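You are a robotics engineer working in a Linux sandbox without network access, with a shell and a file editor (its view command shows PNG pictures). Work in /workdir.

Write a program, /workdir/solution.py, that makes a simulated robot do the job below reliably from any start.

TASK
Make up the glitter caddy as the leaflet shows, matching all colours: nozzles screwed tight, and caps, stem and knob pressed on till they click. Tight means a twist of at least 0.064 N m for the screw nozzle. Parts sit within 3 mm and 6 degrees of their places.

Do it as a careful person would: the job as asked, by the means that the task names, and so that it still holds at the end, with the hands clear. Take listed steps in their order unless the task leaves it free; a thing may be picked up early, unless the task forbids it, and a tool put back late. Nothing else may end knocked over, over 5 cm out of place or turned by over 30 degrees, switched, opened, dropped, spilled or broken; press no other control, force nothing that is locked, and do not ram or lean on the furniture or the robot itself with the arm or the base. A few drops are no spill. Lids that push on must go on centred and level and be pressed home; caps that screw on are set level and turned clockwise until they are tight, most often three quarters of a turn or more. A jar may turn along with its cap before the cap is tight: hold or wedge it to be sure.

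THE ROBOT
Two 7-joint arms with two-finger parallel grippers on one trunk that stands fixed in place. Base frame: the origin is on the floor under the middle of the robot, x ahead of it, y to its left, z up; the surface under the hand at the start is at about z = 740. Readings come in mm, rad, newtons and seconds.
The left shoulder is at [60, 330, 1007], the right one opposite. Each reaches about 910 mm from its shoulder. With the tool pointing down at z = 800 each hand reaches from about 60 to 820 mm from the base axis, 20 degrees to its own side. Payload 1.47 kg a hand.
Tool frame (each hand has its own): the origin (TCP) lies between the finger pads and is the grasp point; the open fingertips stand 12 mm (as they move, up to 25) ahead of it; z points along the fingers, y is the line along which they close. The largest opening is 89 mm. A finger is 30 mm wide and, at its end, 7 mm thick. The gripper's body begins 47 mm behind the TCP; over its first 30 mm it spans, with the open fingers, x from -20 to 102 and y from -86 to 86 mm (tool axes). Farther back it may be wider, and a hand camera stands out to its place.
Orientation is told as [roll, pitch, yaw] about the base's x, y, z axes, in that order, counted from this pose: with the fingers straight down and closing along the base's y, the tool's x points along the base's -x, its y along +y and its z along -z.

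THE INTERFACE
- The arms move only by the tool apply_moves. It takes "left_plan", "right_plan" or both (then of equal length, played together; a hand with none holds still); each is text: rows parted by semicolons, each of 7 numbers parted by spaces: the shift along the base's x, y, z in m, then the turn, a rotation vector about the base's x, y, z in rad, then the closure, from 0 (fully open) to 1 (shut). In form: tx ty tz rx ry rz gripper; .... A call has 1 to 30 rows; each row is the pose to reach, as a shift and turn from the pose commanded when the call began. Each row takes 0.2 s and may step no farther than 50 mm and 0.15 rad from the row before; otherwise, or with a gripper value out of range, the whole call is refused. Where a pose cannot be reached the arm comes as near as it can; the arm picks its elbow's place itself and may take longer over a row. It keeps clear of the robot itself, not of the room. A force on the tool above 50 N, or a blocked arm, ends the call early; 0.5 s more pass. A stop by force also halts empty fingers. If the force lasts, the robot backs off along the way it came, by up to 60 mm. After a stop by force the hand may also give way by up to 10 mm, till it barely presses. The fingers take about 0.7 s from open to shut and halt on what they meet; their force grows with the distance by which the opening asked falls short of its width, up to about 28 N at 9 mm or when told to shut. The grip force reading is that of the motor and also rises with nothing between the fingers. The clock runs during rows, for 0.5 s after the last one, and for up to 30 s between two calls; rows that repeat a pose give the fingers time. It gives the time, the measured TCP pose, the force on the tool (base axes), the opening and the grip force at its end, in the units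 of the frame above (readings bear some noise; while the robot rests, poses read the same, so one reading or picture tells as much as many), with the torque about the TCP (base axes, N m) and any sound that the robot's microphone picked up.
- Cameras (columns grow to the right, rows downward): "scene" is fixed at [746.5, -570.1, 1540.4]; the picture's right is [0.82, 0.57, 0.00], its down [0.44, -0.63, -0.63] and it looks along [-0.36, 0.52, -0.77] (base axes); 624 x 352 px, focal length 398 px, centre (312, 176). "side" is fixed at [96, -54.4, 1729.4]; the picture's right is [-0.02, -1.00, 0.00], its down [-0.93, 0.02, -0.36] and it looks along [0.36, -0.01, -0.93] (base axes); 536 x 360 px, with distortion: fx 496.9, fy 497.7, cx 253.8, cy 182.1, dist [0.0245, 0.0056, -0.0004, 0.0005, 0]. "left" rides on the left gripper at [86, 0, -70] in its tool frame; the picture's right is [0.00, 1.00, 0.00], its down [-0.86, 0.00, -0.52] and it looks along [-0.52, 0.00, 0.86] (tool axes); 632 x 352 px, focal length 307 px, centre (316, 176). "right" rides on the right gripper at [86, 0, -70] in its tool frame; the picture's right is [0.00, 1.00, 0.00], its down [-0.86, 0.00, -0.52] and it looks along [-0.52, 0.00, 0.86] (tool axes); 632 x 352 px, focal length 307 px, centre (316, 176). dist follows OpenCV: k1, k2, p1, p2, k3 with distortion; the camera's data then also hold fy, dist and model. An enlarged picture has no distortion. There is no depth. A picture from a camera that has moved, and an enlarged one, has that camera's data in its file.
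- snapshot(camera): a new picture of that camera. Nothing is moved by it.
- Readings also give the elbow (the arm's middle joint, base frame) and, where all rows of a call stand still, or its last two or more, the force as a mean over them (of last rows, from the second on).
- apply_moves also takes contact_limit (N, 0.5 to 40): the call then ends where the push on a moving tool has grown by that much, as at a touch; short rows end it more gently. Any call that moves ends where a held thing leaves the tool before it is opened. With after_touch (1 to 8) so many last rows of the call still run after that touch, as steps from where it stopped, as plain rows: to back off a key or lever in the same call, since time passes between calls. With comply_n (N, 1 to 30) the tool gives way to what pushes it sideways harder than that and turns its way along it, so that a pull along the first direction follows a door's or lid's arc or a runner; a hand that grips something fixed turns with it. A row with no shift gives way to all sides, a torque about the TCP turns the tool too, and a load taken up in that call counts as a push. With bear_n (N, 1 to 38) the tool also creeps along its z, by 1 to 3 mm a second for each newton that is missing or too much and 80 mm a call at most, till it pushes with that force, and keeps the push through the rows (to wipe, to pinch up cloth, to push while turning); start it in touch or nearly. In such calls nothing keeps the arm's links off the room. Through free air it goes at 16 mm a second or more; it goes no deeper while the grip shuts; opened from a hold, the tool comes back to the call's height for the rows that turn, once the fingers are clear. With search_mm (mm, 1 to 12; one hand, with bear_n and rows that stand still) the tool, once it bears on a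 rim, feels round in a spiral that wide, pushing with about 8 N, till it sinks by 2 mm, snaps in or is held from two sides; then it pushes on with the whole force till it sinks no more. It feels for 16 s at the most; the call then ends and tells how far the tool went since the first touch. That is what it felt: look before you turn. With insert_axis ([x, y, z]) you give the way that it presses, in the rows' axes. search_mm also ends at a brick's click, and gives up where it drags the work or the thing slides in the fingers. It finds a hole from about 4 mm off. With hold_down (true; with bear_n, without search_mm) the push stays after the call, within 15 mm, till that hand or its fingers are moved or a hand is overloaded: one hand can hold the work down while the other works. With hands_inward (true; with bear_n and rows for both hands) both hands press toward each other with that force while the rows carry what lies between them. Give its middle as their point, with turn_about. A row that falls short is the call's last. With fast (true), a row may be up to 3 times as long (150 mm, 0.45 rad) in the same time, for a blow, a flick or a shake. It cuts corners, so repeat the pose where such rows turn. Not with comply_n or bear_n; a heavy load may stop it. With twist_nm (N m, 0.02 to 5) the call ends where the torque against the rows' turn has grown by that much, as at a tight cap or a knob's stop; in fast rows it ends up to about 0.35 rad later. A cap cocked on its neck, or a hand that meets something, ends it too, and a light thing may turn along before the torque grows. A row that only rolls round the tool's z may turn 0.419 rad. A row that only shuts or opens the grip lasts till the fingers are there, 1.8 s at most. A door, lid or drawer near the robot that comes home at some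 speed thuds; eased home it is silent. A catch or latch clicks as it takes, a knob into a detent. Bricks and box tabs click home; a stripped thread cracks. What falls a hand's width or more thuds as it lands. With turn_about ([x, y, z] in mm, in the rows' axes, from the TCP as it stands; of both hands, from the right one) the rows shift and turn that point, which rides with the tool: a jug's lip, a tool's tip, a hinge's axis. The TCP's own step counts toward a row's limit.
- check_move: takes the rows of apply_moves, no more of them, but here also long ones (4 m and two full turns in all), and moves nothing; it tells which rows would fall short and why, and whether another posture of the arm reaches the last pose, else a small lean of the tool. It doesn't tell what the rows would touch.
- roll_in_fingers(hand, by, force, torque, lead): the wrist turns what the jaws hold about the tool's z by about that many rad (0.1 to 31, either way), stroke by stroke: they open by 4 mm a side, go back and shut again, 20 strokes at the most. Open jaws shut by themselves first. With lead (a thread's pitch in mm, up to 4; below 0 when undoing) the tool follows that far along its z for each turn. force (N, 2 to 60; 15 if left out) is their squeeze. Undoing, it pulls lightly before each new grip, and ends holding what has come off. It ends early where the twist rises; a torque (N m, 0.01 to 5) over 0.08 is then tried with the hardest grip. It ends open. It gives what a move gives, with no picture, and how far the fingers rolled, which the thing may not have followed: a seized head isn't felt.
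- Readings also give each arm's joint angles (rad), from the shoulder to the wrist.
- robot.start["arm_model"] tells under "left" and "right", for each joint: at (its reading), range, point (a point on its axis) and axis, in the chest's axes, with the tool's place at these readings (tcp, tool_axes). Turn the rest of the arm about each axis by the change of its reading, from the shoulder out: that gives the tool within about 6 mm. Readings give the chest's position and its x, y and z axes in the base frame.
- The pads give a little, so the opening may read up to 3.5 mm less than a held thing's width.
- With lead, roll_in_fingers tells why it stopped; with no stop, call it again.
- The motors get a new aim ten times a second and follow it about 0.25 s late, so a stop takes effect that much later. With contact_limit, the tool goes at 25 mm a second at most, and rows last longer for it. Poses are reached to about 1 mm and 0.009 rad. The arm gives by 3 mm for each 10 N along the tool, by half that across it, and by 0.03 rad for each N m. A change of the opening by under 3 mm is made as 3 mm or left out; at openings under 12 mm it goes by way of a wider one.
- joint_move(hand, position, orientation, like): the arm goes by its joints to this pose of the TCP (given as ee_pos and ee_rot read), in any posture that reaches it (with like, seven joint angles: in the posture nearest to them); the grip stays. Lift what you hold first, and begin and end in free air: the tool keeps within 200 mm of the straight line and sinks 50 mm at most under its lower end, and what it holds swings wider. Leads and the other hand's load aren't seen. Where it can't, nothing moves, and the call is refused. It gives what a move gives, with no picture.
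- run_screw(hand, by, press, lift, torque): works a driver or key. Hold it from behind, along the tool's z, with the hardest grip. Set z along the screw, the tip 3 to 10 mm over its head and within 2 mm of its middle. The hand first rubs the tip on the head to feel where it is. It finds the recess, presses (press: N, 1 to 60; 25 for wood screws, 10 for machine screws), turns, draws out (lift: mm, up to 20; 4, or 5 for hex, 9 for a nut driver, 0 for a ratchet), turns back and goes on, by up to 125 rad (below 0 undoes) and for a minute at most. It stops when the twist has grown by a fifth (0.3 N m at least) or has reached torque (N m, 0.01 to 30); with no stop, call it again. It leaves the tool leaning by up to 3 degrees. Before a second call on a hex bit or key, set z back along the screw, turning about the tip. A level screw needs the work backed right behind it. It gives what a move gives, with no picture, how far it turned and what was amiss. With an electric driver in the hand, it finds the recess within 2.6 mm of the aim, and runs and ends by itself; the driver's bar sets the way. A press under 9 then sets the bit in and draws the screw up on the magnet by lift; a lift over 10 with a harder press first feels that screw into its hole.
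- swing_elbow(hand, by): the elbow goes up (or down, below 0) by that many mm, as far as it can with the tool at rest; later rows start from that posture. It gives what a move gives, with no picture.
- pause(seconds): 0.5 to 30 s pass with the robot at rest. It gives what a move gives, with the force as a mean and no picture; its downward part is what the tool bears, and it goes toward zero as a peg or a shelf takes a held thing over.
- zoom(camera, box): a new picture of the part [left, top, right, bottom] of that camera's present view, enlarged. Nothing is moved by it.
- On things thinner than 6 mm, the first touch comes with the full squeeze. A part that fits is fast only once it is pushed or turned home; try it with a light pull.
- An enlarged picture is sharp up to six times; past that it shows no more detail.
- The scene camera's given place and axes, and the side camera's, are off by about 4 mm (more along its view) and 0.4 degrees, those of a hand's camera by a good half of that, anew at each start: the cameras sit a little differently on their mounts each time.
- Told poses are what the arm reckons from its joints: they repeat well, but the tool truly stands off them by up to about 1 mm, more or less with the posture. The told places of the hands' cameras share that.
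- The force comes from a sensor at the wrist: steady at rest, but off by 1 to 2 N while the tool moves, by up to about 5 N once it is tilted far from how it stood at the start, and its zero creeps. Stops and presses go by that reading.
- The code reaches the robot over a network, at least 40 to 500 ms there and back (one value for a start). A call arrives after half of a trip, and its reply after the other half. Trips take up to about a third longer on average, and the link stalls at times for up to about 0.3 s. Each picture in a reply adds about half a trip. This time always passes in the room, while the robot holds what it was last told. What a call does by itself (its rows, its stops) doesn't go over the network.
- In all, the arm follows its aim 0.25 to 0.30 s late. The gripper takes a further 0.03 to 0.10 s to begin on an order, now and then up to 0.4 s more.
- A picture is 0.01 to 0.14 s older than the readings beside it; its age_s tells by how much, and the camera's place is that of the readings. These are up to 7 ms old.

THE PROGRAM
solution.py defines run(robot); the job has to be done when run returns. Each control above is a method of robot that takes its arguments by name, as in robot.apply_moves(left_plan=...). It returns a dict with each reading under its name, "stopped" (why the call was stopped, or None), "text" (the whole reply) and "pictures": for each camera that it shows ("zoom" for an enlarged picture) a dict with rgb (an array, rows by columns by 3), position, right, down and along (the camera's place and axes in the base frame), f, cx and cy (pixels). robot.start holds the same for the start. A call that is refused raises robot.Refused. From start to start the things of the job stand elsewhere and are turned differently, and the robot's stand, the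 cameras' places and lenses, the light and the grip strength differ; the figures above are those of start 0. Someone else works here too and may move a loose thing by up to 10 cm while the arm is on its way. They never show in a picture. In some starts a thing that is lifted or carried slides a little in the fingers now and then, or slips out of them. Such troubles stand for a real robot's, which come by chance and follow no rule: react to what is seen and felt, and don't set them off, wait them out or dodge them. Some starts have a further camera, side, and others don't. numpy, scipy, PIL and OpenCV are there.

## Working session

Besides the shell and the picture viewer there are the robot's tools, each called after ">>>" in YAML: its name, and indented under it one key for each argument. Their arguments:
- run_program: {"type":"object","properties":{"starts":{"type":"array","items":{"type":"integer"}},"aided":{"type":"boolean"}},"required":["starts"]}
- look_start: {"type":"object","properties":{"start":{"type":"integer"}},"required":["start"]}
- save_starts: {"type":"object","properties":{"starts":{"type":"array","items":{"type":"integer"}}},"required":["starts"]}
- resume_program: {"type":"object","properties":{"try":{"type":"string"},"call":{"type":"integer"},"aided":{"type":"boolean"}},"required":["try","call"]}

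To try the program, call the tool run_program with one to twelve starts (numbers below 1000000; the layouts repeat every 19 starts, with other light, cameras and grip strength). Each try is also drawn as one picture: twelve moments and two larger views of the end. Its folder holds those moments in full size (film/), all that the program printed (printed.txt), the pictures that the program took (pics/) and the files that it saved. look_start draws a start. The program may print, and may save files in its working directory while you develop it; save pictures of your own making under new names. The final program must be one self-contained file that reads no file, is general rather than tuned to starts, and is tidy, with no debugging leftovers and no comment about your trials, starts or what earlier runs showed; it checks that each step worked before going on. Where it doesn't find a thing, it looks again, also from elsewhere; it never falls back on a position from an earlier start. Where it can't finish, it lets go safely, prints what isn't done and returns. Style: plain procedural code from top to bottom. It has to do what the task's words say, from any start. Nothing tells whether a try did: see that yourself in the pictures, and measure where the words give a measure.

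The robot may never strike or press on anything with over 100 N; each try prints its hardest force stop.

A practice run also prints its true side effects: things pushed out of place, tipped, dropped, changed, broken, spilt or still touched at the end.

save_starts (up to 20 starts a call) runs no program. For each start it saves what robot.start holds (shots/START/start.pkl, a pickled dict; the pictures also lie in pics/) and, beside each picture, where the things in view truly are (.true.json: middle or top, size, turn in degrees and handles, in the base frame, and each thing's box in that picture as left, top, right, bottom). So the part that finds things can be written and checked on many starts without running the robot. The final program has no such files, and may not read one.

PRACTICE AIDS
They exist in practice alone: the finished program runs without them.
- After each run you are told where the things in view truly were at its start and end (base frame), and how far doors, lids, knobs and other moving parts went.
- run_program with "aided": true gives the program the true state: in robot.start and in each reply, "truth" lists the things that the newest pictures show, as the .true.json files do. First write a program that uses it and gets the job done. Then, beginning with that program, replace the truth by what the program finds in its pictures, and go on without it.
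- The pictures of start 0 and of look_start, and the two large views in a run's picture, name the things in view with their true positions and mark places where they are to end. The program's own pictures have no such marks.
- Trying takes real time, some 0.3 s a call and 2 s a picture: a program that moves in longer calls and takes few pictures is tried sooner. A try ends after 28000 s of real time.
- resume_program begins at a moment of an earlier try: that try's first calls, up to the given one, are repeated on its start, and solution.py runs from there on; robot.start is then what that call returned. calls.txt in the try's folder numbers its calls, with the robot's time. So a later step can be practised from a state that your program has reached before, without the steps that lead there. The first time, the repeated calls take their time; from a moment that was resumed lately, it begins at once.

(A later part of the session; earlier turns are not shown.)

```bash
cd /workdir; ls; ls src dev runs | head -120; wc -l src/*; cat dev/build.py; cat dev/trace.py
```

```text
dev
mont.py
pics
runs
shots
solution.py
src
src_031
start0
v
dev:
arms.py
base0.py
build.py
cal1.py
cal2.py
e1.py
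e10.py
e11.py
e12.py
e13.py
e14.py
e15.py
e16.py
e17.py
e18.py
e19.py
e2.py
e20.py
e3.py
e4.py
e5.py
e6.py
e7.py
e8.py
e9.py
ed.py
fit0.py
inhand.py
k.py
kin0.py
lay19.pkl
lay20.pkl
lay21.pkl
lay22.pkl
lay23.pkl
lay24.pkl
lay25.pkl
lay26.pkl
lay27.pkl
lay28.pkl
lay29.pkl
lay31.pkl
lay33.pkl
lay34.pkl
lay35.pkl
lay36.pkl
lay37.pkl
lay38.pkl
lay39.pkl
lay40.pkl
lay44.pkl
lay45.pkl
lay49.pkl
lay51.pkl
lay53.pkl
lay55.pkl
lay56.pkl
lib.py
lint.py
mount0.npy
mounts.pkl
ortho.py
par.sh
showlog.py
t1.py
t10.py
t11.py
t12.py
t13.py
t14.py
t15.py
t16.py
t17.py
t18.py
t19.py
t2.py
t20.py
t21.py
t22.py
t23.py
t24.py
t25.py
t26.py
t27.py
t28.py
t29.py
t3.py
t30.py
t31.py
t32.py
t33.py
t34.py
t35.py
t36.py
t37.py
t38.py
t39.py
t4.py
t5.py
t6.py
t7.py
t8.py
t9.py
trace.py
x0.py
xx.py

runs:
002_start2
003_start0
004_start0
005_start1
005_start11
005_start12
005_start17
006_start0
007_start0
008_start0
009_start0
  125 src/a_head.py
  154 src/b_arm.py
  177 src/c_move.py
  109 src/d_cam.py
  206 src/e_caddy.py
  223 src/f_find.py
  133 src/g_fit.py
  176 src/h_look.py
  143 src/i_plan.py
   88 src/j_hand.py
  165 src/k_join.py
   62 src/l_run.py
 1761 total
import glob,sys
parts=[open(f).read().strip('\n') for f in sorted(glob.glob('/workdir/src/*.py'))+sys.argv[1:]]
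open('/workdir/solution.py','w').write('\n\n\n'.join(parts)+'\n')
import pickle, functools, traceback, time
np.set_printoptions(precision=1, suppress=True, linewidth=250)
_T = dict(calls=0, depth=0, out=open('trace.txt', 'w'), views=[], ctx=[])
def note(*a):
    _T['out'].write(f"{W['now']['time_s']:7.1f} #{_T['calls']:<4d} " + ' ' * _T['depth'] + ' '.join(map(str, a)) + '\n'); _T['out'].flush()
def _short(x):
    if isinstance(x, dict) and 'kind' in x:
        return f"<{name_of(x)} {middle_of(x)} az{bearing(x['axis']):.0f} el{np.degrees(np.arcsin(np.clip(x['axis'][2], -1, 1))):.0f}>"
    if isinstance(x, dict) or callable(x): return '.'
    if isinstance(x, np.ndarray) and x.shape == (3, 3): return 'R(%.0f,%.0f,%.0f)' % (*az_tilt(x), np.degrees(np.arcsin(x[2, 1])))
    if isinstance(x, (list, tuple)): return '(' + ','.join(map(_short, x[:5])) + ')'
    if isinstance(x, float): return '%.2f' % x
    return str(x)
def _near(P, d=16):
    return [(t['name'].split()[-1], t['centre'], t['yaw'], t['tilt']) for t in W['now'].get('truth') or [] if norm(np.array(t['centre']) - P) < d]
def _wrap(name, enter=True):
    f = globals()[name]
    @functools.wraps(f)
    def g(*a, **k):
        if enter: note(name, *map(_short, a))
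        _T['depth'] += 1; _T['ctx'].append(name)
        try: r = f(*a, **k)
        except (Trouble, Lost) as e:
            if not getattr(e, 'seen', 0): note('!!', name, e); e.seen = 1
            raise
        finally: _T['depth'] -= 1; _T['ctx'].pop()
        if r is not None or not enter: note('=', name, _short(r), _near(middle_of(r)) if isinstance(r, dict) and 'kind' in r else '')
        if name == 'check_caddy': note('  caddy', W['caddy'], _near(np.r_[W['caddy'][:2], 762]))
        if name == 'survey': note('  things', *map(_short, W['things']))
        return r
    globals()[name] = g
for _n in 'fit survey pick_up put_down set_on push_home press_on screw_tight free_hands calibrate check_caddy find_caddy'.split(): _wrap(_n)
for _n in 'inspect still_there stroke tighten feel_top'.split(): _wrap(_n, False)
_call = call
def call(control, **k):
    _T['calls'] += 1
    r = _call(control, **k)
    if control == 'apply_moves':
        h = 'left' if 'left_plan' in k else 'right'; o = {a: b for a, b in k.items() if not a.endswith('_plan')}
        last = k[h + '_plan'].split(';')[-1].split()
        if o or r['stopped'] or r.get('heard') or 'push_home' in _T['ctx'] or not any(map(float, last[:6])):
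            note('  .', h[0], ' '.join(f'{a[:5]}={_short(b)}' for a, b in o.items() if a != 'turn_about'), pose(h)[0], 'F', reading(h, 'contact_force'), 'Tz%.3f' % (reading(h, 'ft_torque') @ pose(h)[1][:, 2]), 'w', r[h + '_width'], 'STOP ' + r['stopped'][:90] if r['stopped'] else '', r.get('heard') or '')
    elif r.get('heard') or r['stopped']: note('  .', control, r['stopped'], r.get('heard'))
    return r
_picture_of = picture_of
def picture_of(hand, point, zoom):
    v = _picture_of(hand, point, zoom)
    _T['views'].append(dict({a: b for a, b in v.items() if a != 'rgb'}, call=_T['calls'], ctx=tuple(_T['ctx']), truth=W['now'].get('truth'), point=point, held=W['held'][hand], state=pickle.dumps({k: W[k] for k in ('things', 'fitted', 'caddy', 'block', 'mat', 'board', 'tint') if k in W})))
    return v
_fit = fit
def fit(kind, colour):
    pickle.dump({k: v for k, v in W.items() if k not in ('robot', 'now')}, open(f"W_{_T['calls']:04d}_{colour}_{kind}.pkl", 'wb'))
    need = dict(nozzle=('bottle', colour), cap=('nozzle', colour), knob=('stem', 'wood')).get(kind)
    if need and need not in W['fitted']: return
    try: return _fit(kind, colour)
    except Lost as e: print('LOST', e); free_hands()
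    finally: pickle.dump(_T['views'], open('views.pkl', 'wb'))
_run = run
def run(robot):
    try: _run(robot)
    except Exception: traceback.print_exc()
    pickle.dump(_T['views'], open('views.pkl', 'wb'))
    print('t', W['now']['time_s'], 'calls', _T['calls'], 'cpu %.0f' % time.process_time())
```

```bash
cd /workdir; cat src/a_head.py src/b_arm.py src/c_move.py
```

```text
"""Make up the glitter caddy: bottles, nozzles, caps, stem and knob, in the leaflet's order.

Lengths are in mm and angles in degrees, unless they are joint angles or rotation vectors.
Every part is a body of revolution: its pose is the middle of its base and its axis.
"""
import cv2
import numpy as np
from scipy.ndimage import gaussian_filter1d
from scipy.optimize import least_squares
from scipy.spatial.transform import Rotation

COLOURS = ('green', 'yellow', 'red', 'white', 'purple', 'blue')    # as the leaflet takes them
CUPS = ('red', 'white', 'purple', 'blue', 'green', 'yellow')       # anticlockwise from above
PARTS = [(kind, colour) for kind in ('bottle', 'nozzle', 'cap') for colour in COLOURS] + [('stem', 'wood'), ('knob', 'pink')]
HANDS = ('left', 'right')
UP = np.array([0., 0., 1.])
STILL = np.zeros(3)

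# Colours as seen from white: hue, its spread, and the least and the most depth.
HUES = dict(red=(8, 22, .62, 9), pink=(20, 11, .22, .72), purple=(60, 27, .25, 9), blue=(128, 35, .22, 9),
            green=(212, 33, .28, 9), yellow=(283, 24, .33, 9))

# Outlines as (height above the base, radius).
SHAPES = {
    'bottle': np.array([(0, 10.6), (2, 12.6), (43, 12.6), (47, 12.6), (51, 11), (54, 7), (54, 6.1), (63, 6.1)]),
    'nozzle': np.array([(0, 9.75), (12.6, 9.75), (12.6, 5.3), (31, 1.1)]),
    'cap': np.array([(0, 7.55), (11.4, 7.55), (16.4, 4.1), (20.7, 2)]),
    'knob': np.array([(0, 12), (3.2, 15), (15.5, 15), (20.1, 11.4)]),
    'stem': np.array([(0, 4), (17, 4), (17, 8), (109.5, 8), (109.5, 4), (119, 4)]),
}
TOP_RINGS = dict(bottle=((63, 6.1), (63, 4.1)), stem=((119, 4), (109.5, 8)))
ELEVATIONS = dict(bottle=(0, 17), nozzle=(0, -25), cap=(0, -28), knob=(0,), stem=(0,))    # lying, and leaning or tipped
WIDTH = dict(bottle=25.4, nozzle=19.1, cap=14., knob=29.6, stem=16.)     # as the fingers read it
HOLD_LYING = dict(bottle=43, nozzle=8, cap=6, knob=9, stem=92)           # where the fingertips go, from the base
HOLD_STANDING = dict(bottle=28, nozzle=0, cap=0, knob=0, stem=78)
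SLANTS = dict(bottle=(55, 48, 62), nozzle=(52, 58, 47), cap=(60, 54), knob=(55,), stem=(60, 52))    # tool tilts
ZOOM = dict(bottle=2.5, nozzle=3.5, cap=3.5, knob=3.5, stem=1.9)
SEARCH = dict(bottle=(2., 2), nozzle=(1.5, 1), cap=(3., 1), stem=(1.2, 3), knob=(1.2, 3))    # step and rings
BEAR, TIGHT, STROKE, PITCH = 12., .064, 4.9, 1.6 / (2 * np.pi)           # screwing: N, N m, rad, mm per rad
GRIP_UP = 28 * UP                                                        # the TCP then, from a nozzle's place
SPARE = 11.                                                              # how much wider the fingers open
TABLE_Z, MAT_Z = 740., 746.
BLOCK_Z, BLOCK_HALF, HOLE_DEPTH, HOLE_PLAY = 762., 25., 11., 2.          # the block that holds the stem
FLOOR_Z, HUB_Z, RIM_Z = 758.3, 776., 778.                                # the caddy
SEAT_Z = dict(bottle=FLOOR_Z, nozzle=810.5, cap=824.3, stem=758.7, knob=869.4)    # when at home
PROUD = dict(bottle=0, nozzle=10.1, cap=1.2, stem=1.3, knob=1.2)         # so much higher while only set on
ENTRY = dict(bottle=20, nozzle=2, cap=16, stem=16, knob=9)               # and so much more if it misses
MAT_HALF = np.array([160., 330.])
DISC_R, RING_R, CUP_R, BORE_R, HUB_R, HOLE_R = 78., 55.1, 17.3, 13.2, 12.2, 4.9
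BOARD_HALF, BOARD_LENGTH, BOARD_LEAN = 207., 300., 30.                   # the leaflet
FRONT_GAP, WALL_GAP = 50., 681.               # table before the mat; from the mat's middle to the wall on the right
TRAVEL_Z = 895.                               # nothing on the table but the leaflet is as high
STRETCHED = .88                               # the least bend of an elbow with which the arm still follows
LENS = np.array([85.7, 0., -70.])             # a hand's camera and its line of sight, tool frame
SIGHT = np.array([-.517, 0., .856])

W = {}                                        # what is known of the robot and of the table


class Trouble(Exception):
    """A step did not work out."""


class Lost(Exception):
    """A step will not work out."""


# ---------------------------------------------------------------- geometry

def unit(v):
    v = np.asarray(v, float)
    return v / np.maximum(np.linalg.norm(v, axis=-1, keepdims=True), 1e-12)


def norm(v):
    return float(np.linalg.norm(v))


def turn(w):
    return cv2.Rodrigues(np.asarray(w, float))[0]


def rotvec(R):
    return Rotation.from_matrix(R).as_rotvec()


def wrap(angle):
    return (angle + 180) % 360 - 180


def heading(az):
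    return np.array([np.cos(np.radians(az)), np.sin(np.radians(az)), 0.])


def bearing(v):
    return np.degrees(np.arctan2(v[1], v[0]))


def angle_between(a, b):
    return np.degrees(np.arccos(np.clip(unit(a) @ unit(b), -1, 1)))


def across(axis):
    first = unit(np.cross(axis, [.3, .5, .81]))
    return first, np.cross(axis, first)


def frame(az, tilt=0.):
    """Tool axes with the camera on the side az and the fingers tilted toward that side."""
    c, s = np.cos(np.radians(tilt)), np.sin(np.radians(tilt))
    x, z = heading(az) * c + UP * s, heading(az) * s - UP * c
    return np.column_stack([x, np.cross(z, x), z])


def az_tilt(R):
    az = bearing(R[:, 1]) + 90
    return az, np.degrees(np.arctan2(R[:, 2] @ heading(az), -R[2, 2]))


def aim(point, az, distance, tilt):
    """The tool pose that puts a point in the middle of the hand's picture."""
    R = frame(az, tilt)
    return point - R @ (LENS + distance * SIGHT), R


# ---------------------------------------------------------------- the arms' reach

def forward(hand, q):
    """TCP, tool axes, and a point on and the direction of each joint's axis."""
    model = W['arms'][hand]
    R, t, points, axes = np.eye(3), W['chest'], [], []
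    for point, axis, angle in zip(model['point'], model['axis'], q - model['at']):
        points.append(R @ point + t)
        axes.append(R @ axis)
        R = R @ turn(axis * angle)
        t = points[-1] - R @ point
    return R @ model['tcp'] + t, R @ model['tool_axes'].T, np.array(points), np.array(axes)


def shoulder(hand):
    return W['chest'] + W['arms'][hand]['point'][0]


def outward(hand, p):
    return bearing(p - shoulder(hand))


def berth(hand):
    """Where a hand waits while the other one works."""
    return np.array([330, 500 if hand == 'left' else max(-480, W['wall'] + 165), 1100.])


def posture(hand, p, R):
    """Joint angles that reach a pose with the elbow up, or None."""
    if norm(p - 247 * R[:, 2] - shoulder(hand)) > 740:
        return None
    side = 1 if hand == 'left' else -1
    out = outward(hand, p)
    low, high = W['arms'][hand]['range'].T
    q = np.array([-side * np.radians(out), 0, 0, 2, 0, 1.1, side * np.radians(wrap(az_tilt(R)[0] - out))])
    for _ in range(30):
        tcp, Q, points, axes = forward(hand, q)
        error = np.r_[(p - tcp) / 300, cv2.Rodrigues(R @ Q.T)[0].ravel()]
        J = np.vstack([np.cross(axes, tcp - points).T / 300, axes.T])
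        free = np.linalg.svd(J)[2][-1]
        step = J.T @ np.linalg.solve(J @ J.T + 1e-3 * np.eye(6), error) - free * (free @ (q * [0, 0, .5, 0, .1, 0, 0]))
        q = np.clip(q + step / max(1, np.abs(step).max() / .4), low + .1, high - .1)
        if np.abs(step).max() < .005:
            break
    return q if norm(error) < .01 else None


def strain(hand, p, R):
    """How awkward a pose is for an arm: near 0 if easy, infinite if it is not to be taken."""
    q = posture(hand, p, R)
    if q is None or any(hand == h and norm(p - at) < 60 and norm(rotvec(R @ Q.T)) < .35 for h, at, Q in W['shunned']):
        return np.inf
    points = forward(hand, q)[2]
    wrist, elbow, other = points[5], points[3], HANDS[hand == 'left']
    spare = np.array([(2.8 - abs(q[6])) / .7, (1.9 - abs(q[4])) / .7, (q[5] - .1) / .6, (q[1] + 1.1) / .5,
                      (q[3] - STRETCHED) / .45, (3 - q[3]) / .45,
                      (min(wrist[1], elbow[1] - 10) - W['wall'] - 120) / 30,
                      (wrist[2] - MAT_Z - 75) / 20, (board_gap(wrist) - 85) / 40,
                      (min(norm((at - berth(other))[:2]) for at in (wrist, p)) - 230) / 60,
                      (norm((wrist - shoulder(other))[:2]) - 270) / 60])
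    crossing = max(-wrist[1] if hand == 'left' else wrist[1], 0) / 200
    return np.inf if spare.min() < 0 else float((np.maximum(1 - spare, 0) ** 2).sum() + crossing)


# ---------------------------------------------------------------- room for the hand

def fingertip(opening):
    """How far the fingertips stand ahead of the TCP."""
    return -29.9 + np.sqrt(55 ** 2 - (opening / 2 - 9) ** 2)


def hand_boxes(opening):
    """One half (y > 0) of the hand as boxes: lowest and highest corner, tool frame."""
    half, tip = opening / 2, fingertip(opening)
    return np.array([[(-15, half, tip - 18), (15, half + 7.5, tip)],
                     [(-15, half, tip - 38), (15, half + 15, tip - 16)],
                     [(-17, half, tip - 56), (17, half + 24, tip - 36)],
                     [(-20, 0, -100), (20, half + 41.5, tip - 54)],
                     [(-42, 0, -150), (42, 52, -72)],
                     [(66, 0, -105), (118, 24, -58)],
                     [(38, 0, -160), (110, 16, -100)],
                     [(-48, 0, -290), (48, 48, -150)]], float)


def hand_corners(p, R, opening):
    pick = np.indices((2, 2, 2)).reshape(3, -1).T
    corners = hand_boxes(opening)[:, pick, [0, 1, 2]].reshape(-1, 3)
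    return p + np.vstack([corners, corners * [1, -1, 1]]) @ R.T


def balls_of(kind, base, axis):
    """Balls (x, y, z, r) that fill a part."""
    shape = SHAPES[kind]
    heights = np.arange(5, shape[-1, 0], 5.)
    return np.c_[base + heights[:, None] * axis, np.interp(heights, *shape.T)]


def board_gap(points):
    """Distance of points from the leaflet."""
    if 'board' not in W:
        return np.full(np.shape(points)[:-1], np.inf)
    foot, axes = W['board']
    local = (points - foot) @ axes
    return np.linalg.norm(local - np.clip(local, [-BOARD_HALF - 12, 0, -150], [BOARD_HALF + 12, BOARD_LENGTH, 0]), axis=-1)


def obstacles(but=()):
    """Balls that fill all that is known to be on the table, apart from some things."""
    things = [t for t in W['things'] + list(W['fitted'].values()) if not any(t is other for other in but)]
    balls = [balls_of(t['kind'], t['base'], t['axis']) for t in things]
    for thing, stack in zip(things, balls):
        if thing['kind'] == 'stem' and ('stem', 'wood') not in W['fitted']:    # it may lean any way
            stack[:, 3] += (stack[:, 2] - thing['base'][2]) / 12
    if 'caddy' in W:
        middle = np.r_[W['caddy'][:2], FLOOR_Z - 6]
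        balls.append([[*middle + (DISC_R - 5) * heading(az), 6] for az in range(0, 360, 6)])
        for centre in [cup(colour) for colour in CUPS]:
            balls.append([[*centre + 13 * heading(az) + 15 * UP, 5] for az in range(0, 360, 40)])
        balls.append([[*W['caddy'][:2], HUB_Z - 11, 14]])
    if W['block'] is not None:
        balls.append(np.c_[W['block'] - 7 * UP + square(21, 7).reshape(-1, 3), np.full(49, 7)])
    return np.vstack(balls + [[[0, 0, 0, 1]]])


def gap(some, others):
    """The least distance between two sets of balls."""
    apart = np.linalg.norm(some[:, None, :3] - others[:, :3], axis=2) - some[:, 3:] - others[:, 3]
    return apart.min(initial=np.inf)


def clearance(p, R, opening, balls):
    """The least distance of the hand from the balls, the leaflet and the wall."""
    local = (balls[:, :3] - p) @ R
    local[:, 1] = np.abs(local[:, 1])
    boxes = hand_boxes(opening)
    beyond = np.maximum(boxes[:, :1] - local, local - boxes[:, 1:])
    gaps = np.linalg.norm(np.maximum(beyond, 0), axis=2) + np.minimum(beyond.max(2), 0) - balls[:, 3]
    corners = hand_corners(p, R, opening)
    return min(gaps.min(), board_gap(corners).min() - 1, corners[:, 1].min() - W['wall'] - 20)


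def cheapest(options, hands=HANDS):
    """Of some (cost, p, R, ...), the one that suits an arm best, as (cost, hand, p, R, ...); or None."""
    best = (np.inf,)
    for cost, p, R, *rest in sorted(options, key=lambda option: option[0]):
        for hand in hands:
            total = cost + abs(wrap(az_tilt(R)[0] - az_tilt(pose(hand)[1])[0])) / 900 + .25 * W['parked'][hand]
            if total < best[0]:
                total += strain(hand, p, R)
            if total < best[0]:
                best = (total, hand, p, R, *rest)
    return best if best[0] < np.inf else None


# ---------------------------------------------------------------- moving

def call(control, **arguments):
    try:
        reply = getattr(W['robot'], control)(**arguments)
    except W['robot'].Refused as refusal:
        raise Trouble(f'{control} was refused: {refusal}')
    if 'left_ee_pos' in reply:
        W['now'] = reply
    W['clicks'] += any(sound in str(reply.get('heard')) for sound in ('snap', 'click'))
    return reply


def reading(hand, name):
    return np.array(W['now'][f'{hand}_{name}'], float)


def pose(hand):
    return reading(hand, 'ee_pos'), Rotation.from_euler('xyz', reading(hand, 'ee_rot')).as_matrix() * [-1, 1, -1]


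def plan_text(rows):
    return '; '.join(' '.join(f'{v:.5f}' for v in (*np.divide(shift, 1000), *w, np.clip(1 - opening / 89, 0, 1)))
                     for shift, w, opening in rows)


def play(hand, rows, **options):
    """One call with rows of (shift, turn, opening); gives the reason of a stop, or None."""
    W['opening'][hand] = rows[-1][2]
    return call('apply_moves', **{hand + '_plan': plan_text(rows)}, **options)['stopped']


def set_fingers(hand, opening):
    play(hand, [(STILL, STILL, opening)])
    return float(reading(hand, 'width'))


def nudge(hand, shift, step=45., **options):
    """A straight shift from the commanded pose."""
    count = int(np.clip(np.ceil(norm(shift) / step), 1, 30))
    return play(hand, [(shift * k / count, STILL, W['opening'][hand]) for k in range(1, count + 1)], **options)


def follow(hand, poses, settle=0, opening=None):
    """Go straight from pose to pose; then move the fingers, if an opening is given."""
    here, Q = pose(hand)
    rows, last = [], np.zeros(6)
    for p, R in poses:
        goal = np.r_[p - here, rotvec(R @ Q.T)]
        count = int(max(norm((goal - last)[:3]) / 48, norm((goal - last)[3:]) / .145)) + 1
        rows += [(row[:3], row[3:], W['opening'][hand]) for row in np.linspace(last, goal, count + 1)[1:]]
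        last = goal
    if opening is not None:
        rows.append((last[:3], last[3:], opening))
    stopped = play(hand, rows + rows[-1:] * settle)
    if stopped:
        raise Trouble(stopped)


def home_in(hand, p, R):
    """Go straight to a pose nearby and take out what the arm lags by."""
    for _ in range(2):
        if norm(pose(hand)[0] - p) > .3 or norm(rotvec(pose(hand)[1] @ R.T)) > .006:
            follow(hand, [(p, R)], 1)


def load(hand, p, R):
    """Balls that fill what a hand holds, with the hand at a pose."""
    part = W['held'][hand]
    return balls_of(part['kind'], p + R @ part['base'], R @ part['axis']) if part else np.empty((0, 4))


def extremes(hand, p, R):
    balls = load(hand, p, R)
    return np.vstack([hand_corners(p, R, W['opening'][hand]), balls[:, :3] - balls[:, 3:] * UP])


def way_up(hand, p, R, floor):
    """Poses that lead from p to where the hand and its load are above a height; far out, drawn inward."""
    rise = max(floor - extremes(hand, p, R)[:, 2].min(), 0)
    for inward in (0, 20, 40, 70):
        top = p + UP * rise - inward * heading(outward(hand, p))
        q = posture(hand, top, R)
        if q is not None and q[3] > STRETCHED:
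            break
    return [(p + UP * min(rise, 70), R)] * (inward > 0) + [(top, R)]


def swing_clear(hand, q0, q1):
    """Whether turning the joints evenly keeps the arm off the things, the leaflet and the wall."""
    for q in np.linspace(q0, q1, 17)[1:-1]:
        p, R, points, _ = forward(hand, q)
        corners = extremes(hand, p, R)
        if (corners[:, 2].min() < TRAVEL_Z or board_gap(corners).min() < 15
                or min(corners[:, 1].min(), points[3:, 1].min() - 103) < W['wall'] + 15):
            return False
    return True


def line_clear(hand, p, R, q):
    """Whether a pose is near enough, and the way to it free enough, to go there straight."""
    here, Q = pose(hand)
    w, balls = rotvec(R @ Q.T), obstacles()
    if norm(p - here) > 220 or norm(w) > 1.7 or np.abs(q - reading(hand, 'joint angles'))[[2, 6]].max() > .9:
        return False
    for s in np.linspace(0, 1, 10)[1:-1]:
        at, turned = here + s * (p - here), turn(s * w) @ Q
        if (min(clearance(at, turned, W['opening'][hand], balls), gap(load(hand, at, turned), balls)) < 8
                or extremes(hand, at, turned)[:, 2].min() < MAT_Z + 15):
            return False
    return True


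def by_joints(hand, p, R, q, splits=2):
    """Turn the joints to a posture. A way that the robot refuses is taken in halves."""
    orientation = Rotation.from_matrix(R * [-1, 1, -1]).as_euler('xyz')
    try:
        reply = call('joint_move', hand=hand, position=p.tolist(), orientation=orientation.tolist(), like=q.tolist())
    except Trouble:
        if not splits:
            raise
        half = (reading(hand, 'joint angles') + q) / 2
        by_joints(hand, *forward(hand, half)[:2], half, splits - 1)
        return by_joints(hand, p, R, q, splits - 1)
    if reply['stopped']:
        raise Trouble(reply['stopped'])


def go(hand, p, R, opening=None, settle=0):
    """Go to a pose: straight if it is near, else up, over by the joints and down."""
    q = posture(hand, p, R)
    if q is None:
        raise Trouble('a pose is out of reach')
    if opening is not None and abs(opening - W['opening'][hand]) < 1:
        opening = None
    if opening is None and line_clear(hand, p, R, q):
        return follow(hand, [(p, R)], settle)
    for floor in TRAVEL_Z + np.array([10, 40, 80, 130]):
        rising, sinking = way_up(hand, *pose(hand), floor), way_up(hand, p, R, floor)[::-1]
        if opening is not None or norm(rising[-1][0] - pose(hand)[0]) > 3:
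            follow(hand, rising, 0, opening)
        opening, q = None, posture(hand, *sinking[0])
        if q is not None and swing_clear(hand, reading(hand, 'joint angles'), q):
            by_joints(hand, *sinking[0], q)
            if settle or norm(sinking[0][0] - p) > 1:
                follow(hand, sinking[1:] + [(p, R)], settle)
            return
    raise Trouble('there is no free way to a pose')


def park(hand):
    if not W['parked'][hand]:
        go(hand, berth(hand), frame(0))
        W['parked'][hand] = True


def travel(hand, p, R, opening=None, settle=0):
    """Go to a pose, with the other arm out of the way. A pose that is not reached is shunned afterwards."""
    park(HANDS[hand == 'left'])
    W['parked'][hand] = False
    W['shunned'].append((hand, p, R))
    go(hand, p, R, opening, settle)
    if norm(pose(hand)[0] - p) > 8 or norm(rotvec(pose(hand)[1] @ R.T)) > .06:
        raise Trouble('the arm fell short')
    W['shunned'].pop()


def begin(robot):
    arms = {hand: {key: np.array(value, float) for key, value in robot.start['arm_model'][hand].items()}
            for hand in HANDS}
    W.clear()
    W.update(robot=robot, now=robot.start, arms=arms, chest=np.array(robot.start['chest position'], float),
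             opening=dict.fromkeys(HANDS, 89.), held=dict.fromkeys(HANDS), parked=dict.fromkeys(HANDS, False),
             mount={hand: np.zeros(7) for hand in HANDS}, tint={}, wall=-480., block=None, things=[], fitted={},
             doubts=[], unseen=[], shunned=[], clicks=0, surveys=0, mishaps=0, chance=np.random.default_rng(0))
```

```bash
cd /workdir; cat src/d_cam.py src/e_caddy.py
```

```text
# ---------------------------------------------------------------- cameras

def camera(picture, hand=None):
    """A picture with its camera's place, its axes as columns and its lens, as they are told."""
    axes = Rotation.from_matrix(np.column_stack([picture[key] for key in ('right', 'down', 'along')])).as_matrix()
    return dict(rgb=picture['rgb'], hand=hand, place=np.array(picture['position'], float), axes=axes,
                f=float(picture['f']), centre=np.array([picture['cx'], picture['cy']]) - .5)


def corrected(view, mount):
    """The same with the camera shifted, turned and scaled on its mount."""
    return dict(view, place=view['place'] + view['axes'] @ mount[:3], axes=view['axes'] @ turn(mount[3:6]),
                f=view['f'] * (1 + mount[6]))


def project(view, points):
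    local = (points - view['place']) @ view['axes']
    return view['centre'] + view['f'] * local[..., :2] / np.maximum(local[..., 2:], 1)


def ray(view, pixels):
    flat = (np.asarray(pixels, float) - view['centre']) / view['f']
    return flat @ view['axes'][:, :2].T + view['axes'][:, 2]


def at_height(view, pixels, z):
    rays = ray(view, pixels)
    return view['place'] + rays * (z - view['place'][2]) / np.minimum(rays[..., 2:], -1e-3)


def sample(image, pixels, outside=0):
    pixels = np.asarray(pixels, np.float32)
    flat = pixels.reshape(-1, pixels.shape[-2], 2)
    values = cv2.remap(image, flat, None, cv2.INTER_LINEAR, borderValue=[outside] * 3)
    return values.reshape(pixels.shape[:-1] + image.shape[2:])


def log_rgb(view, blur):
    return np.log(cv2.GaussianBlur(view['rgb'].astype(np.float32), (0, 0), blur) + 4)


def find_mat(views):
    """The middle of the mat: its border parts a redder inside from the yellower wood."""
    xs, ys = np.arange(50, 950, 2.), np.arange(-650, 750, 2.)
    plane = np.stack([*np.meshgrid(xs, ys, indexing='ij'), np.full((len(xs), len(ys)), MAT_Z - 1)], -1)
    score = np.zeros(plane.shape[:2])
    for view in views:
        redness = sample(log_rgb(view, .8) @ np.float32([1, -2, 1]), project(view, plane), np.nan)
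        for axis in (0, 1):
            step = np.nan_to_num(np.roll(redness, 2, axis) - np.roll(redness, -2, axis))
            step = np.clip(step, -.12, .12) * (np.abs(step) < .4)
            length, half = int(MAT_HALF[1 - axis]), int(MAT_HALF[axis] / 2)
            step = cv2.blur(step, (1, length) if axis else (length, 1), borderType=cv2.BORDER_CONSTANT) * length
            score += np.roll(step, -half, axis) - np.roll(step, half, axis)
    score[:100], score[-100:], score[:, :180], score[:, -180:] = 0, 0, 0, 0
    best = np.unravel_index(score.argmax(), score.shape)
    return np.r_[plane[best][:2], MAT_Z], score[best]


def board_axes(yaw):
    """Along the leaflet's foot, up its face, and out of its face."""
    slope = heading(yaw) * np.sin(np.radians(BOARD_LEAN)) + UP * np.cos(np.radians(BOARD_LEAN))
    return np.column_stack([heading(yaw - 90), slope, np.cross(heading(yaw - 90), slope)])


def find_board(views):
    """The leaflet behind the mat: its border parts white paper from the wood."""
    border = [(x, 0, 0, 1) for x in np.linspace(-195, 195, 40)]
    border += [(side * BOARD_HALF, y, -side, 0) for side in (-1, 1) for y in np.linspace(10, 200, 20)]
    border = np.array(border)
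    feet = np.stack(np.meshgrid(np.arange(180, 250, 2.), np.arange(-120, 121, 4.), TABLE_Z + 2 - MAT_Z), -1)
    feet = W['mat'] + feet.reshape(-1, 1, 3)
    whiteness = [log_rgb(view, .7) @ np.float32([-1, 0, 1]) for view in views]
    found = []
    for yaw in np.arange(-10, 10.1, 1):
        axes, score = board_axes(yaw), 0
        for view, white in zip(views, whiteness):
            inner, outer = (sample(white, project(view, feet + (border[:, :2] + k * border[:, 2:]) @ axes.T[:2]), np.nan)
                            for k in (3, -3))
            score += np.clip(np.nan_to_num(inner - outer), -.3, .3).sum(1)
        found.append((score.max(), feet[score.argmax(), 0], axes))
    return max(found, key=lambda item: item[0])[1:]


def picture_of(hand, point, zoom):
    """An enlarged picture round a point, by a hand's camera."""
    p, R = pose(hand)
    local = R.T @ (point - p) - LENS
    half = np.array([316., 176.])
    middle = half + 307 * np.array([local[1], local @ np.cross(SIGHT, [0, 1, 0])]) / max(local @ SIGHT, 1)
    middle = np.clip(middle, half / zoom, 2 * half - half / zoom)
    box = np.r_[middle - half / zoom, middle + half / zoom].tolist()
    view = camera(call('zoom', camera=hand, box=box)['pictures']['zoom'], hand)
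    part = W['held'][hand]
    view.update(tool=(p, R), opening=float(reading(hand, 'width')),
                load=pieces_of(part['kind'], p + R @ part['base'], R @ part['axis'], 4) if part else [])
    return corrected(view, W['mount'][hand])


def viewpoints(point, distance, azimuths, tilts, dislike):
    """Poses from which a point can be seen, each with its cost; the earlier tilts are preferred."""
    balls, found = obstacles(), []
    for rank, tilt in enumerate(tilts):
        for az in azimuths:
            p, R = aim(point, az, distance, tilt)
            if clearance(p, R, 89, balls) > 12:
                found.append((.3 * rank + (dislike(R @ SIGHT) if dislike else 0), p, R))
    return found

# ---------------------------------------------------------------- colours and outlines

def pixel_grid(view):
    return np.stack(np.meshgrid(*map(np.arange, view['rgb'].shape[1::-1])), -1)


def on_mat(points, margin=0.):
    return (np.abs(points[..., :2] - W['mat'][:2]) < MAT_HALF + margin).all(-1)


def hues(view):
    """For each pixel, log(red / green) and log(blue / green), counted from those of the mat."""
    logs = log_rgb(view, 1.)
    ratios = logs[..., ::2] - logs[..., 1:2]
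    if view['hand'] not in W['tint']:
        W['tint'][view['hand']] = np.median(ratios[on_mat(at_height(view, pixel_grid(view), MAT_Z))], axis=0)
    return ratios - W['tint'][view['hand']]


def likeness(view):
    """For each colour, a picture that runs from -1 (surely not it) to 1; 'any' stands for all of them."""
    if 'likeness' in view:
        return view['likeness']
    a, b = cv2.split(hues(view))
    a = np.where(view['rgb'][..., 0] > 244, np.maximum(a, -.1 - .45 * b), a)
    pale = .83 * b - .55 * a
    around = cv2.medianBlur(np.clip(pale[::4, ::4] * 400 + 100, 0, 255).astype(np.uint8), 41)
    around = (cv2.resize(around, pale.shape[::-1]).astype(np.float32) - 100) / 400
    pale -= np.clip(around + .09, .15, .23)
    some = np.max([.95 * a + .3 * b - .15, .3 * a + .95 * b - .14, -.93 * a - .37 * b - .18,
                   np.minimum(-b - 1.3 * a - .26, -b - .14), -b - .5, pale], axis=0)
    hue, depth = np.degrees(np.arctan2(b - .19, a + .23)), np.hypot(b - .19, a + .23)
    light = view['rgb'].max(2) / np.median(view['rgb'].max(2))
    maps = {'any': some / .05, 'white': np.min([pale / .04, (.2 - depth) / .04, (light - .55) / .25], axis=0)}
    for colour, (middle, spread, least, most) in HUES.items():
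        maps[colour] = np.min([some / .05, (spread - np.abs(wrap(hue - middle))) / 5,
                               (depth - least) / .06, (most - depth) / .06], axis=0)
    maps['wood'] = np.minimum((-a - b - .07) / .03, -some / .05)
    view['likeness'] = {name: np.clip(values, -1, 1).astype(np.float32) for name, values in maps.items()}
    return view['likeness']


def circle(centre, radius, axis=UP, count=32):
    angles = np.arange(count)[:, None] * 2 * np.pi / count
    first, second = across(axis)
    return centre + radius * (np.cos(angles) * first + np.sin(angles) * second)


def pieces_of(kind, base, axis, grown=0.):
    """Sets of points whose convex hulls make up a part."""
    shape = SHAPES[kind]
    rings = base + shape[:, :1, None] * axis + (shape[:, 1:, None] + grown) * circle(STILL, 1, axis)
    rings[0] -= grown * axis
    rings[-1] += grown * axis
    steps = np.flatnonzero(np.diff(shape[:, 0]) == 0) + 1
    return [piece.reshape(-1, 3) for piece in np.split(rings, steps)]


def paint(view, pieces, window=None):
    """The share of each pixel that some convex bodies cover."""
    left, top, right, bottom = window or (0, 0, *view['rgb'].shape[1::-1])
    canvas = np.zeros((3 * (bottom - top), 3 * (right - left)), np.uint8)
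    for points in pieces:
        pixels = 3 * np.clip(project(view, points) - (left, top), -2000, 2000) + 1
        cv2.fillConvexPoly(canvas, cv2.convexHull((pixels * 8).round().astype(np.int32)), 255, cv2.LINE_8, 3)
    return cv2.resize(canvas, (right - left, bottom - top), interpolation=cv2.INTER_AREA) / np.float32(255)


def finger_pieces(view):
    p, R = view['tool']
    corners = hand_corners(p, R, view['opening']).reshape(2, -1, 8, 3)[:, :3].reshape(-1, 8, 3)
    return [box + 2 * unit(box - box.mean(0)) for box in corners]


def covered(view, things):
    """The pixels behind the fingers or some things."""
    pieces = finger_pieces(view) + view['load']
    for thing in things:
        pieces += pieces_of(thing['kind'], thing['base'], thing['axis'], 1.5)
    return paint(view, pieces) > 0


# ---------------------------------------------------------------- the caddy

def cup(colour, caddy=None):
    """The middle of a cup's floor; the caddy is given by x, y and the bearing of its red cup."""
    x, y, yaw = W['caddy'] if caddy is None else caddy
    return np.array([x, y, FLOOR_Z]) + RING_R * heading(yaw + 60 * CUPS.index(colour))


def seat(kind, colour, caddy=None):
    """Where the base of a part belongs."""
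    caddy = W['caddy'] if caddy is None else caddy
    return np.r_[cup(colour, caddy)[:2] if colour in CUPS else caddy[:2], SEAT_Z[kind]]


def put_caddy(caddy):
    W['caddy'] = np.array(caddy, float)
    for thing in W['fitted'].values():
        thing['base'] = np.r_[seat(thing['kind'], thing['colour'])[:2], thing['base'][2]]


def rough_caddy(view):
    """The caddy's pose that best explains the coloured rings in a picture, and how well (up to 1)."""
    plane = at_height(view, (316, 176), RIM_Z) + square(220, 2)
    radii = np.hypot(*np.mgrid[-18:19:2, -18:19:2])
    ring = ((radii > BORE_R) & (radii < CUP_R)).astype(np.float32)
    fills = {colour: cv2.filter2D(sample(np.maximum(likeness(view)[colour], 0), project(view, plane)), -1, ring / ring.sum())
             for colour in CUPS if colour != 'white'}
    found = []
    for yaw in range(0, 360, 3):
        score = sum(np.roll(fill, -(cup(colour, (0, 0, yaw))[:2] / 2).round().astype(int), (0, 1))
                    for colour, fill in fills.items()) / len(fills)
        found.append((score.max(), (*plane[np.unravel_index(score.argmax(), score.shape)][:2], yaw)))
    return max(found)[::-1]


def caddy_rings(caddy):
    """Points on the edges of the cups' rims and of the hub, and the way that the edges run."""
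    rings = [(cup(colour, caddy) + UP * (RIM_Z - FLOOR_Z), radius) for colour in CUPS for radius in (CUP_R, BORE_R)]
    rings += [(np.r_[caddy[:2], HUB_Z], radius) for radius in (HUB_R, HOLE_R)]
    return np.vstack([circle(*ring) for ring in rings]), np.tile(np.cross(UP, circle(STILL, 1)), (len(rings), 1))


def edges_near(view, points, tangents, reach, hidden):
    """The edges next to some points in a picture: where they are, their normals and their weights."""
    pixels = project(view, points)
    along = unit(project(view, points + .1 * tangents) - pixels)
    normals, steps = along[:, ::-1] * [1, -1], np.arange(-reach, reach + .1, .5)
    lines = pixels[:, None] + normals[:, None] * steps[:, None]
    image = np.sqrt(view['rgb'] / np.float32(255))
    profiles = sum(sample(image, lines + k * along[:, None]) for k in (-1, 0, 1)) / 3
    slopes = np.linalg.norm(gaussian_filter1d(profiles, 1.5, axis=1, order=1, mode='nearest'), axis=2)
    peak = np.argmax((slopes * np.exp(-.5 * (steps / reach) ** 2))[:, 1:-1], axis=1) + 1
    before, top, after = (slopes[np.arange(len(peak)), peak + k] for k in (-1, 0, 1))
    offsets = steps[peak] + np.clip((before - after) / np.minimum(before - 2 * top + after, -1e-9), -2, 2) / 4
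    free = sample(hidden.astype(np.float32), lines + along[:, None], 1).max(1) == 0
    return pixels + normals * offsets[:, None], normals, np.minimum(top / .012, 1) * free


def misfit(view, points, edges):
    found, normals, weights = edges
    return ((project(view, points) - found) * normals).sum(1) * weights


def sharpness(view, choices, tangents, hidden):
    """For some sets of points, how well they lie on edges."""
    pixels, points = project(view, choices), choices.mean(0)
    normals = unit(project(view, points + .1 * tangents) - project(view, points))[:, ::-1] * [1, -1]
    image = cv2.GaussianBlur(np.sqrt(view['rgb'] / np.float32(255)), (0, 0), 1)
    slopes = np.linalg.norm(sample(image, pixels + normals) - sample(image, pixels - normals), axis=2)
    return (np.minimum(slopes, .15) * (sample(hidden.astype(np.float32), pixels, 1) == 0)).mean(1)


def square(reach, step):
    steps = np.arange(-reach, reach + .01, step)
    return np.stack(np.meshgrid(steps, steps, 0., indexing='ij'), -1)[:, :, 0]


def cup_pieces(colour, caddy):
    """Convex bodies that make up a cup and what stands in it."""
    floor = cup(colour, caddy)
    pieces = [np.vstack([circle(np.r_[floor[:2], z], CUP_R) for z in (FLOOR_Z, RIM_Z)])]
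    for thing in W['fitted'].values():
        if thing['colour'] == colour:
            pieces += pieces_of(thing['kind'], np.r_[floor[:2], thing['base'][2]], UP)
    return pieces


def fit_caddy(view):
    """The caddy's pose in a picture, first by its colours and then by its edges; and those edges."""
    caddy, score = rough_caddy(view)
    if score < .4:
        raise Trouble('the caddy is not in the picture')
    sight, free = view['place'] - np.r_[caddy[:2], RIM_Z], ~covered(view, [])
    windows = {colour: window_of(view, cup(colour, caddy) + 45 * UP, 40) for colour in CUPS if colour != 'white'}
    seen = {colour: cut(closed(view, likeness(view)[colour], 3) * free, window) for colour, window in windows.items()}

    def coloured(x):
        return sum((paint(view, [piece + x[3] * sight for piece in cup_pieces(colour, x[:3])], window) * seen[colour]).sum()
                   for colour, window in windows.items())

    x = climb(coloured, [*caddy, 0], np.diag([1, 1, 1, .02]), 2)[0]
    caddy, lift, scale = x[:3] + x[3] * sight * [1, 1, 0], x[3] * sight[2], view['f'] / norm(sight)
    hidden = covered(view, [dict(thing, base=seat(*key, caddy)) for key, thing in W['fitted'].items()])
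    for reach in (1.5, 1.3, 1.3):
        points, tangents = caddy_rings(caddy)
        edges = edges_near(view, points + lift * UP, tangents, reach * scale, hidden)
        fit = least_squares(lambda x: misfit(view, caddy_rings(x[:3])[0] + x[3] * UP, edges),
                            np.r_[caddy, lift], loss='cauchy', f_scale=.2 * reach * scale)
        caddy, lift = fit.x[:3], fit.x[3]
    strong = edges[2] > .3
    if strong.sum() < 25 or (np.abs(fit.fun[strong]) < .3 * scale).mean() < .45:
        raise Trouble('the caddy does not fit the picture')
    return caddy, edges


def solve_mount(fits):
    """How a camera sits on its hand, from (picture, caddy, edges); also how far the pictures then disagree."""
    def residuals(x):
        points, slack = caddy_rings(x[7:10])[0], x[10:].reshape(-1, 3)
        seen = [misfit(corrected(view, x[:7]), points + off, edges) for (view, _, edges), off in zip(fits, slack)]
        return np.concatenate(seen + [x[:3] / 2, x[3:6] / .004, x[6:7] / .01, slack.ravel() / .4])

    x = least_squares(residuals, np.r_[np.zeros(7), fits[0][1], np.zeros(3 * len(fits))], x_scale='jac').x
    return x[:7], x[7:10], x[10:].reshape(-1, 3)
```

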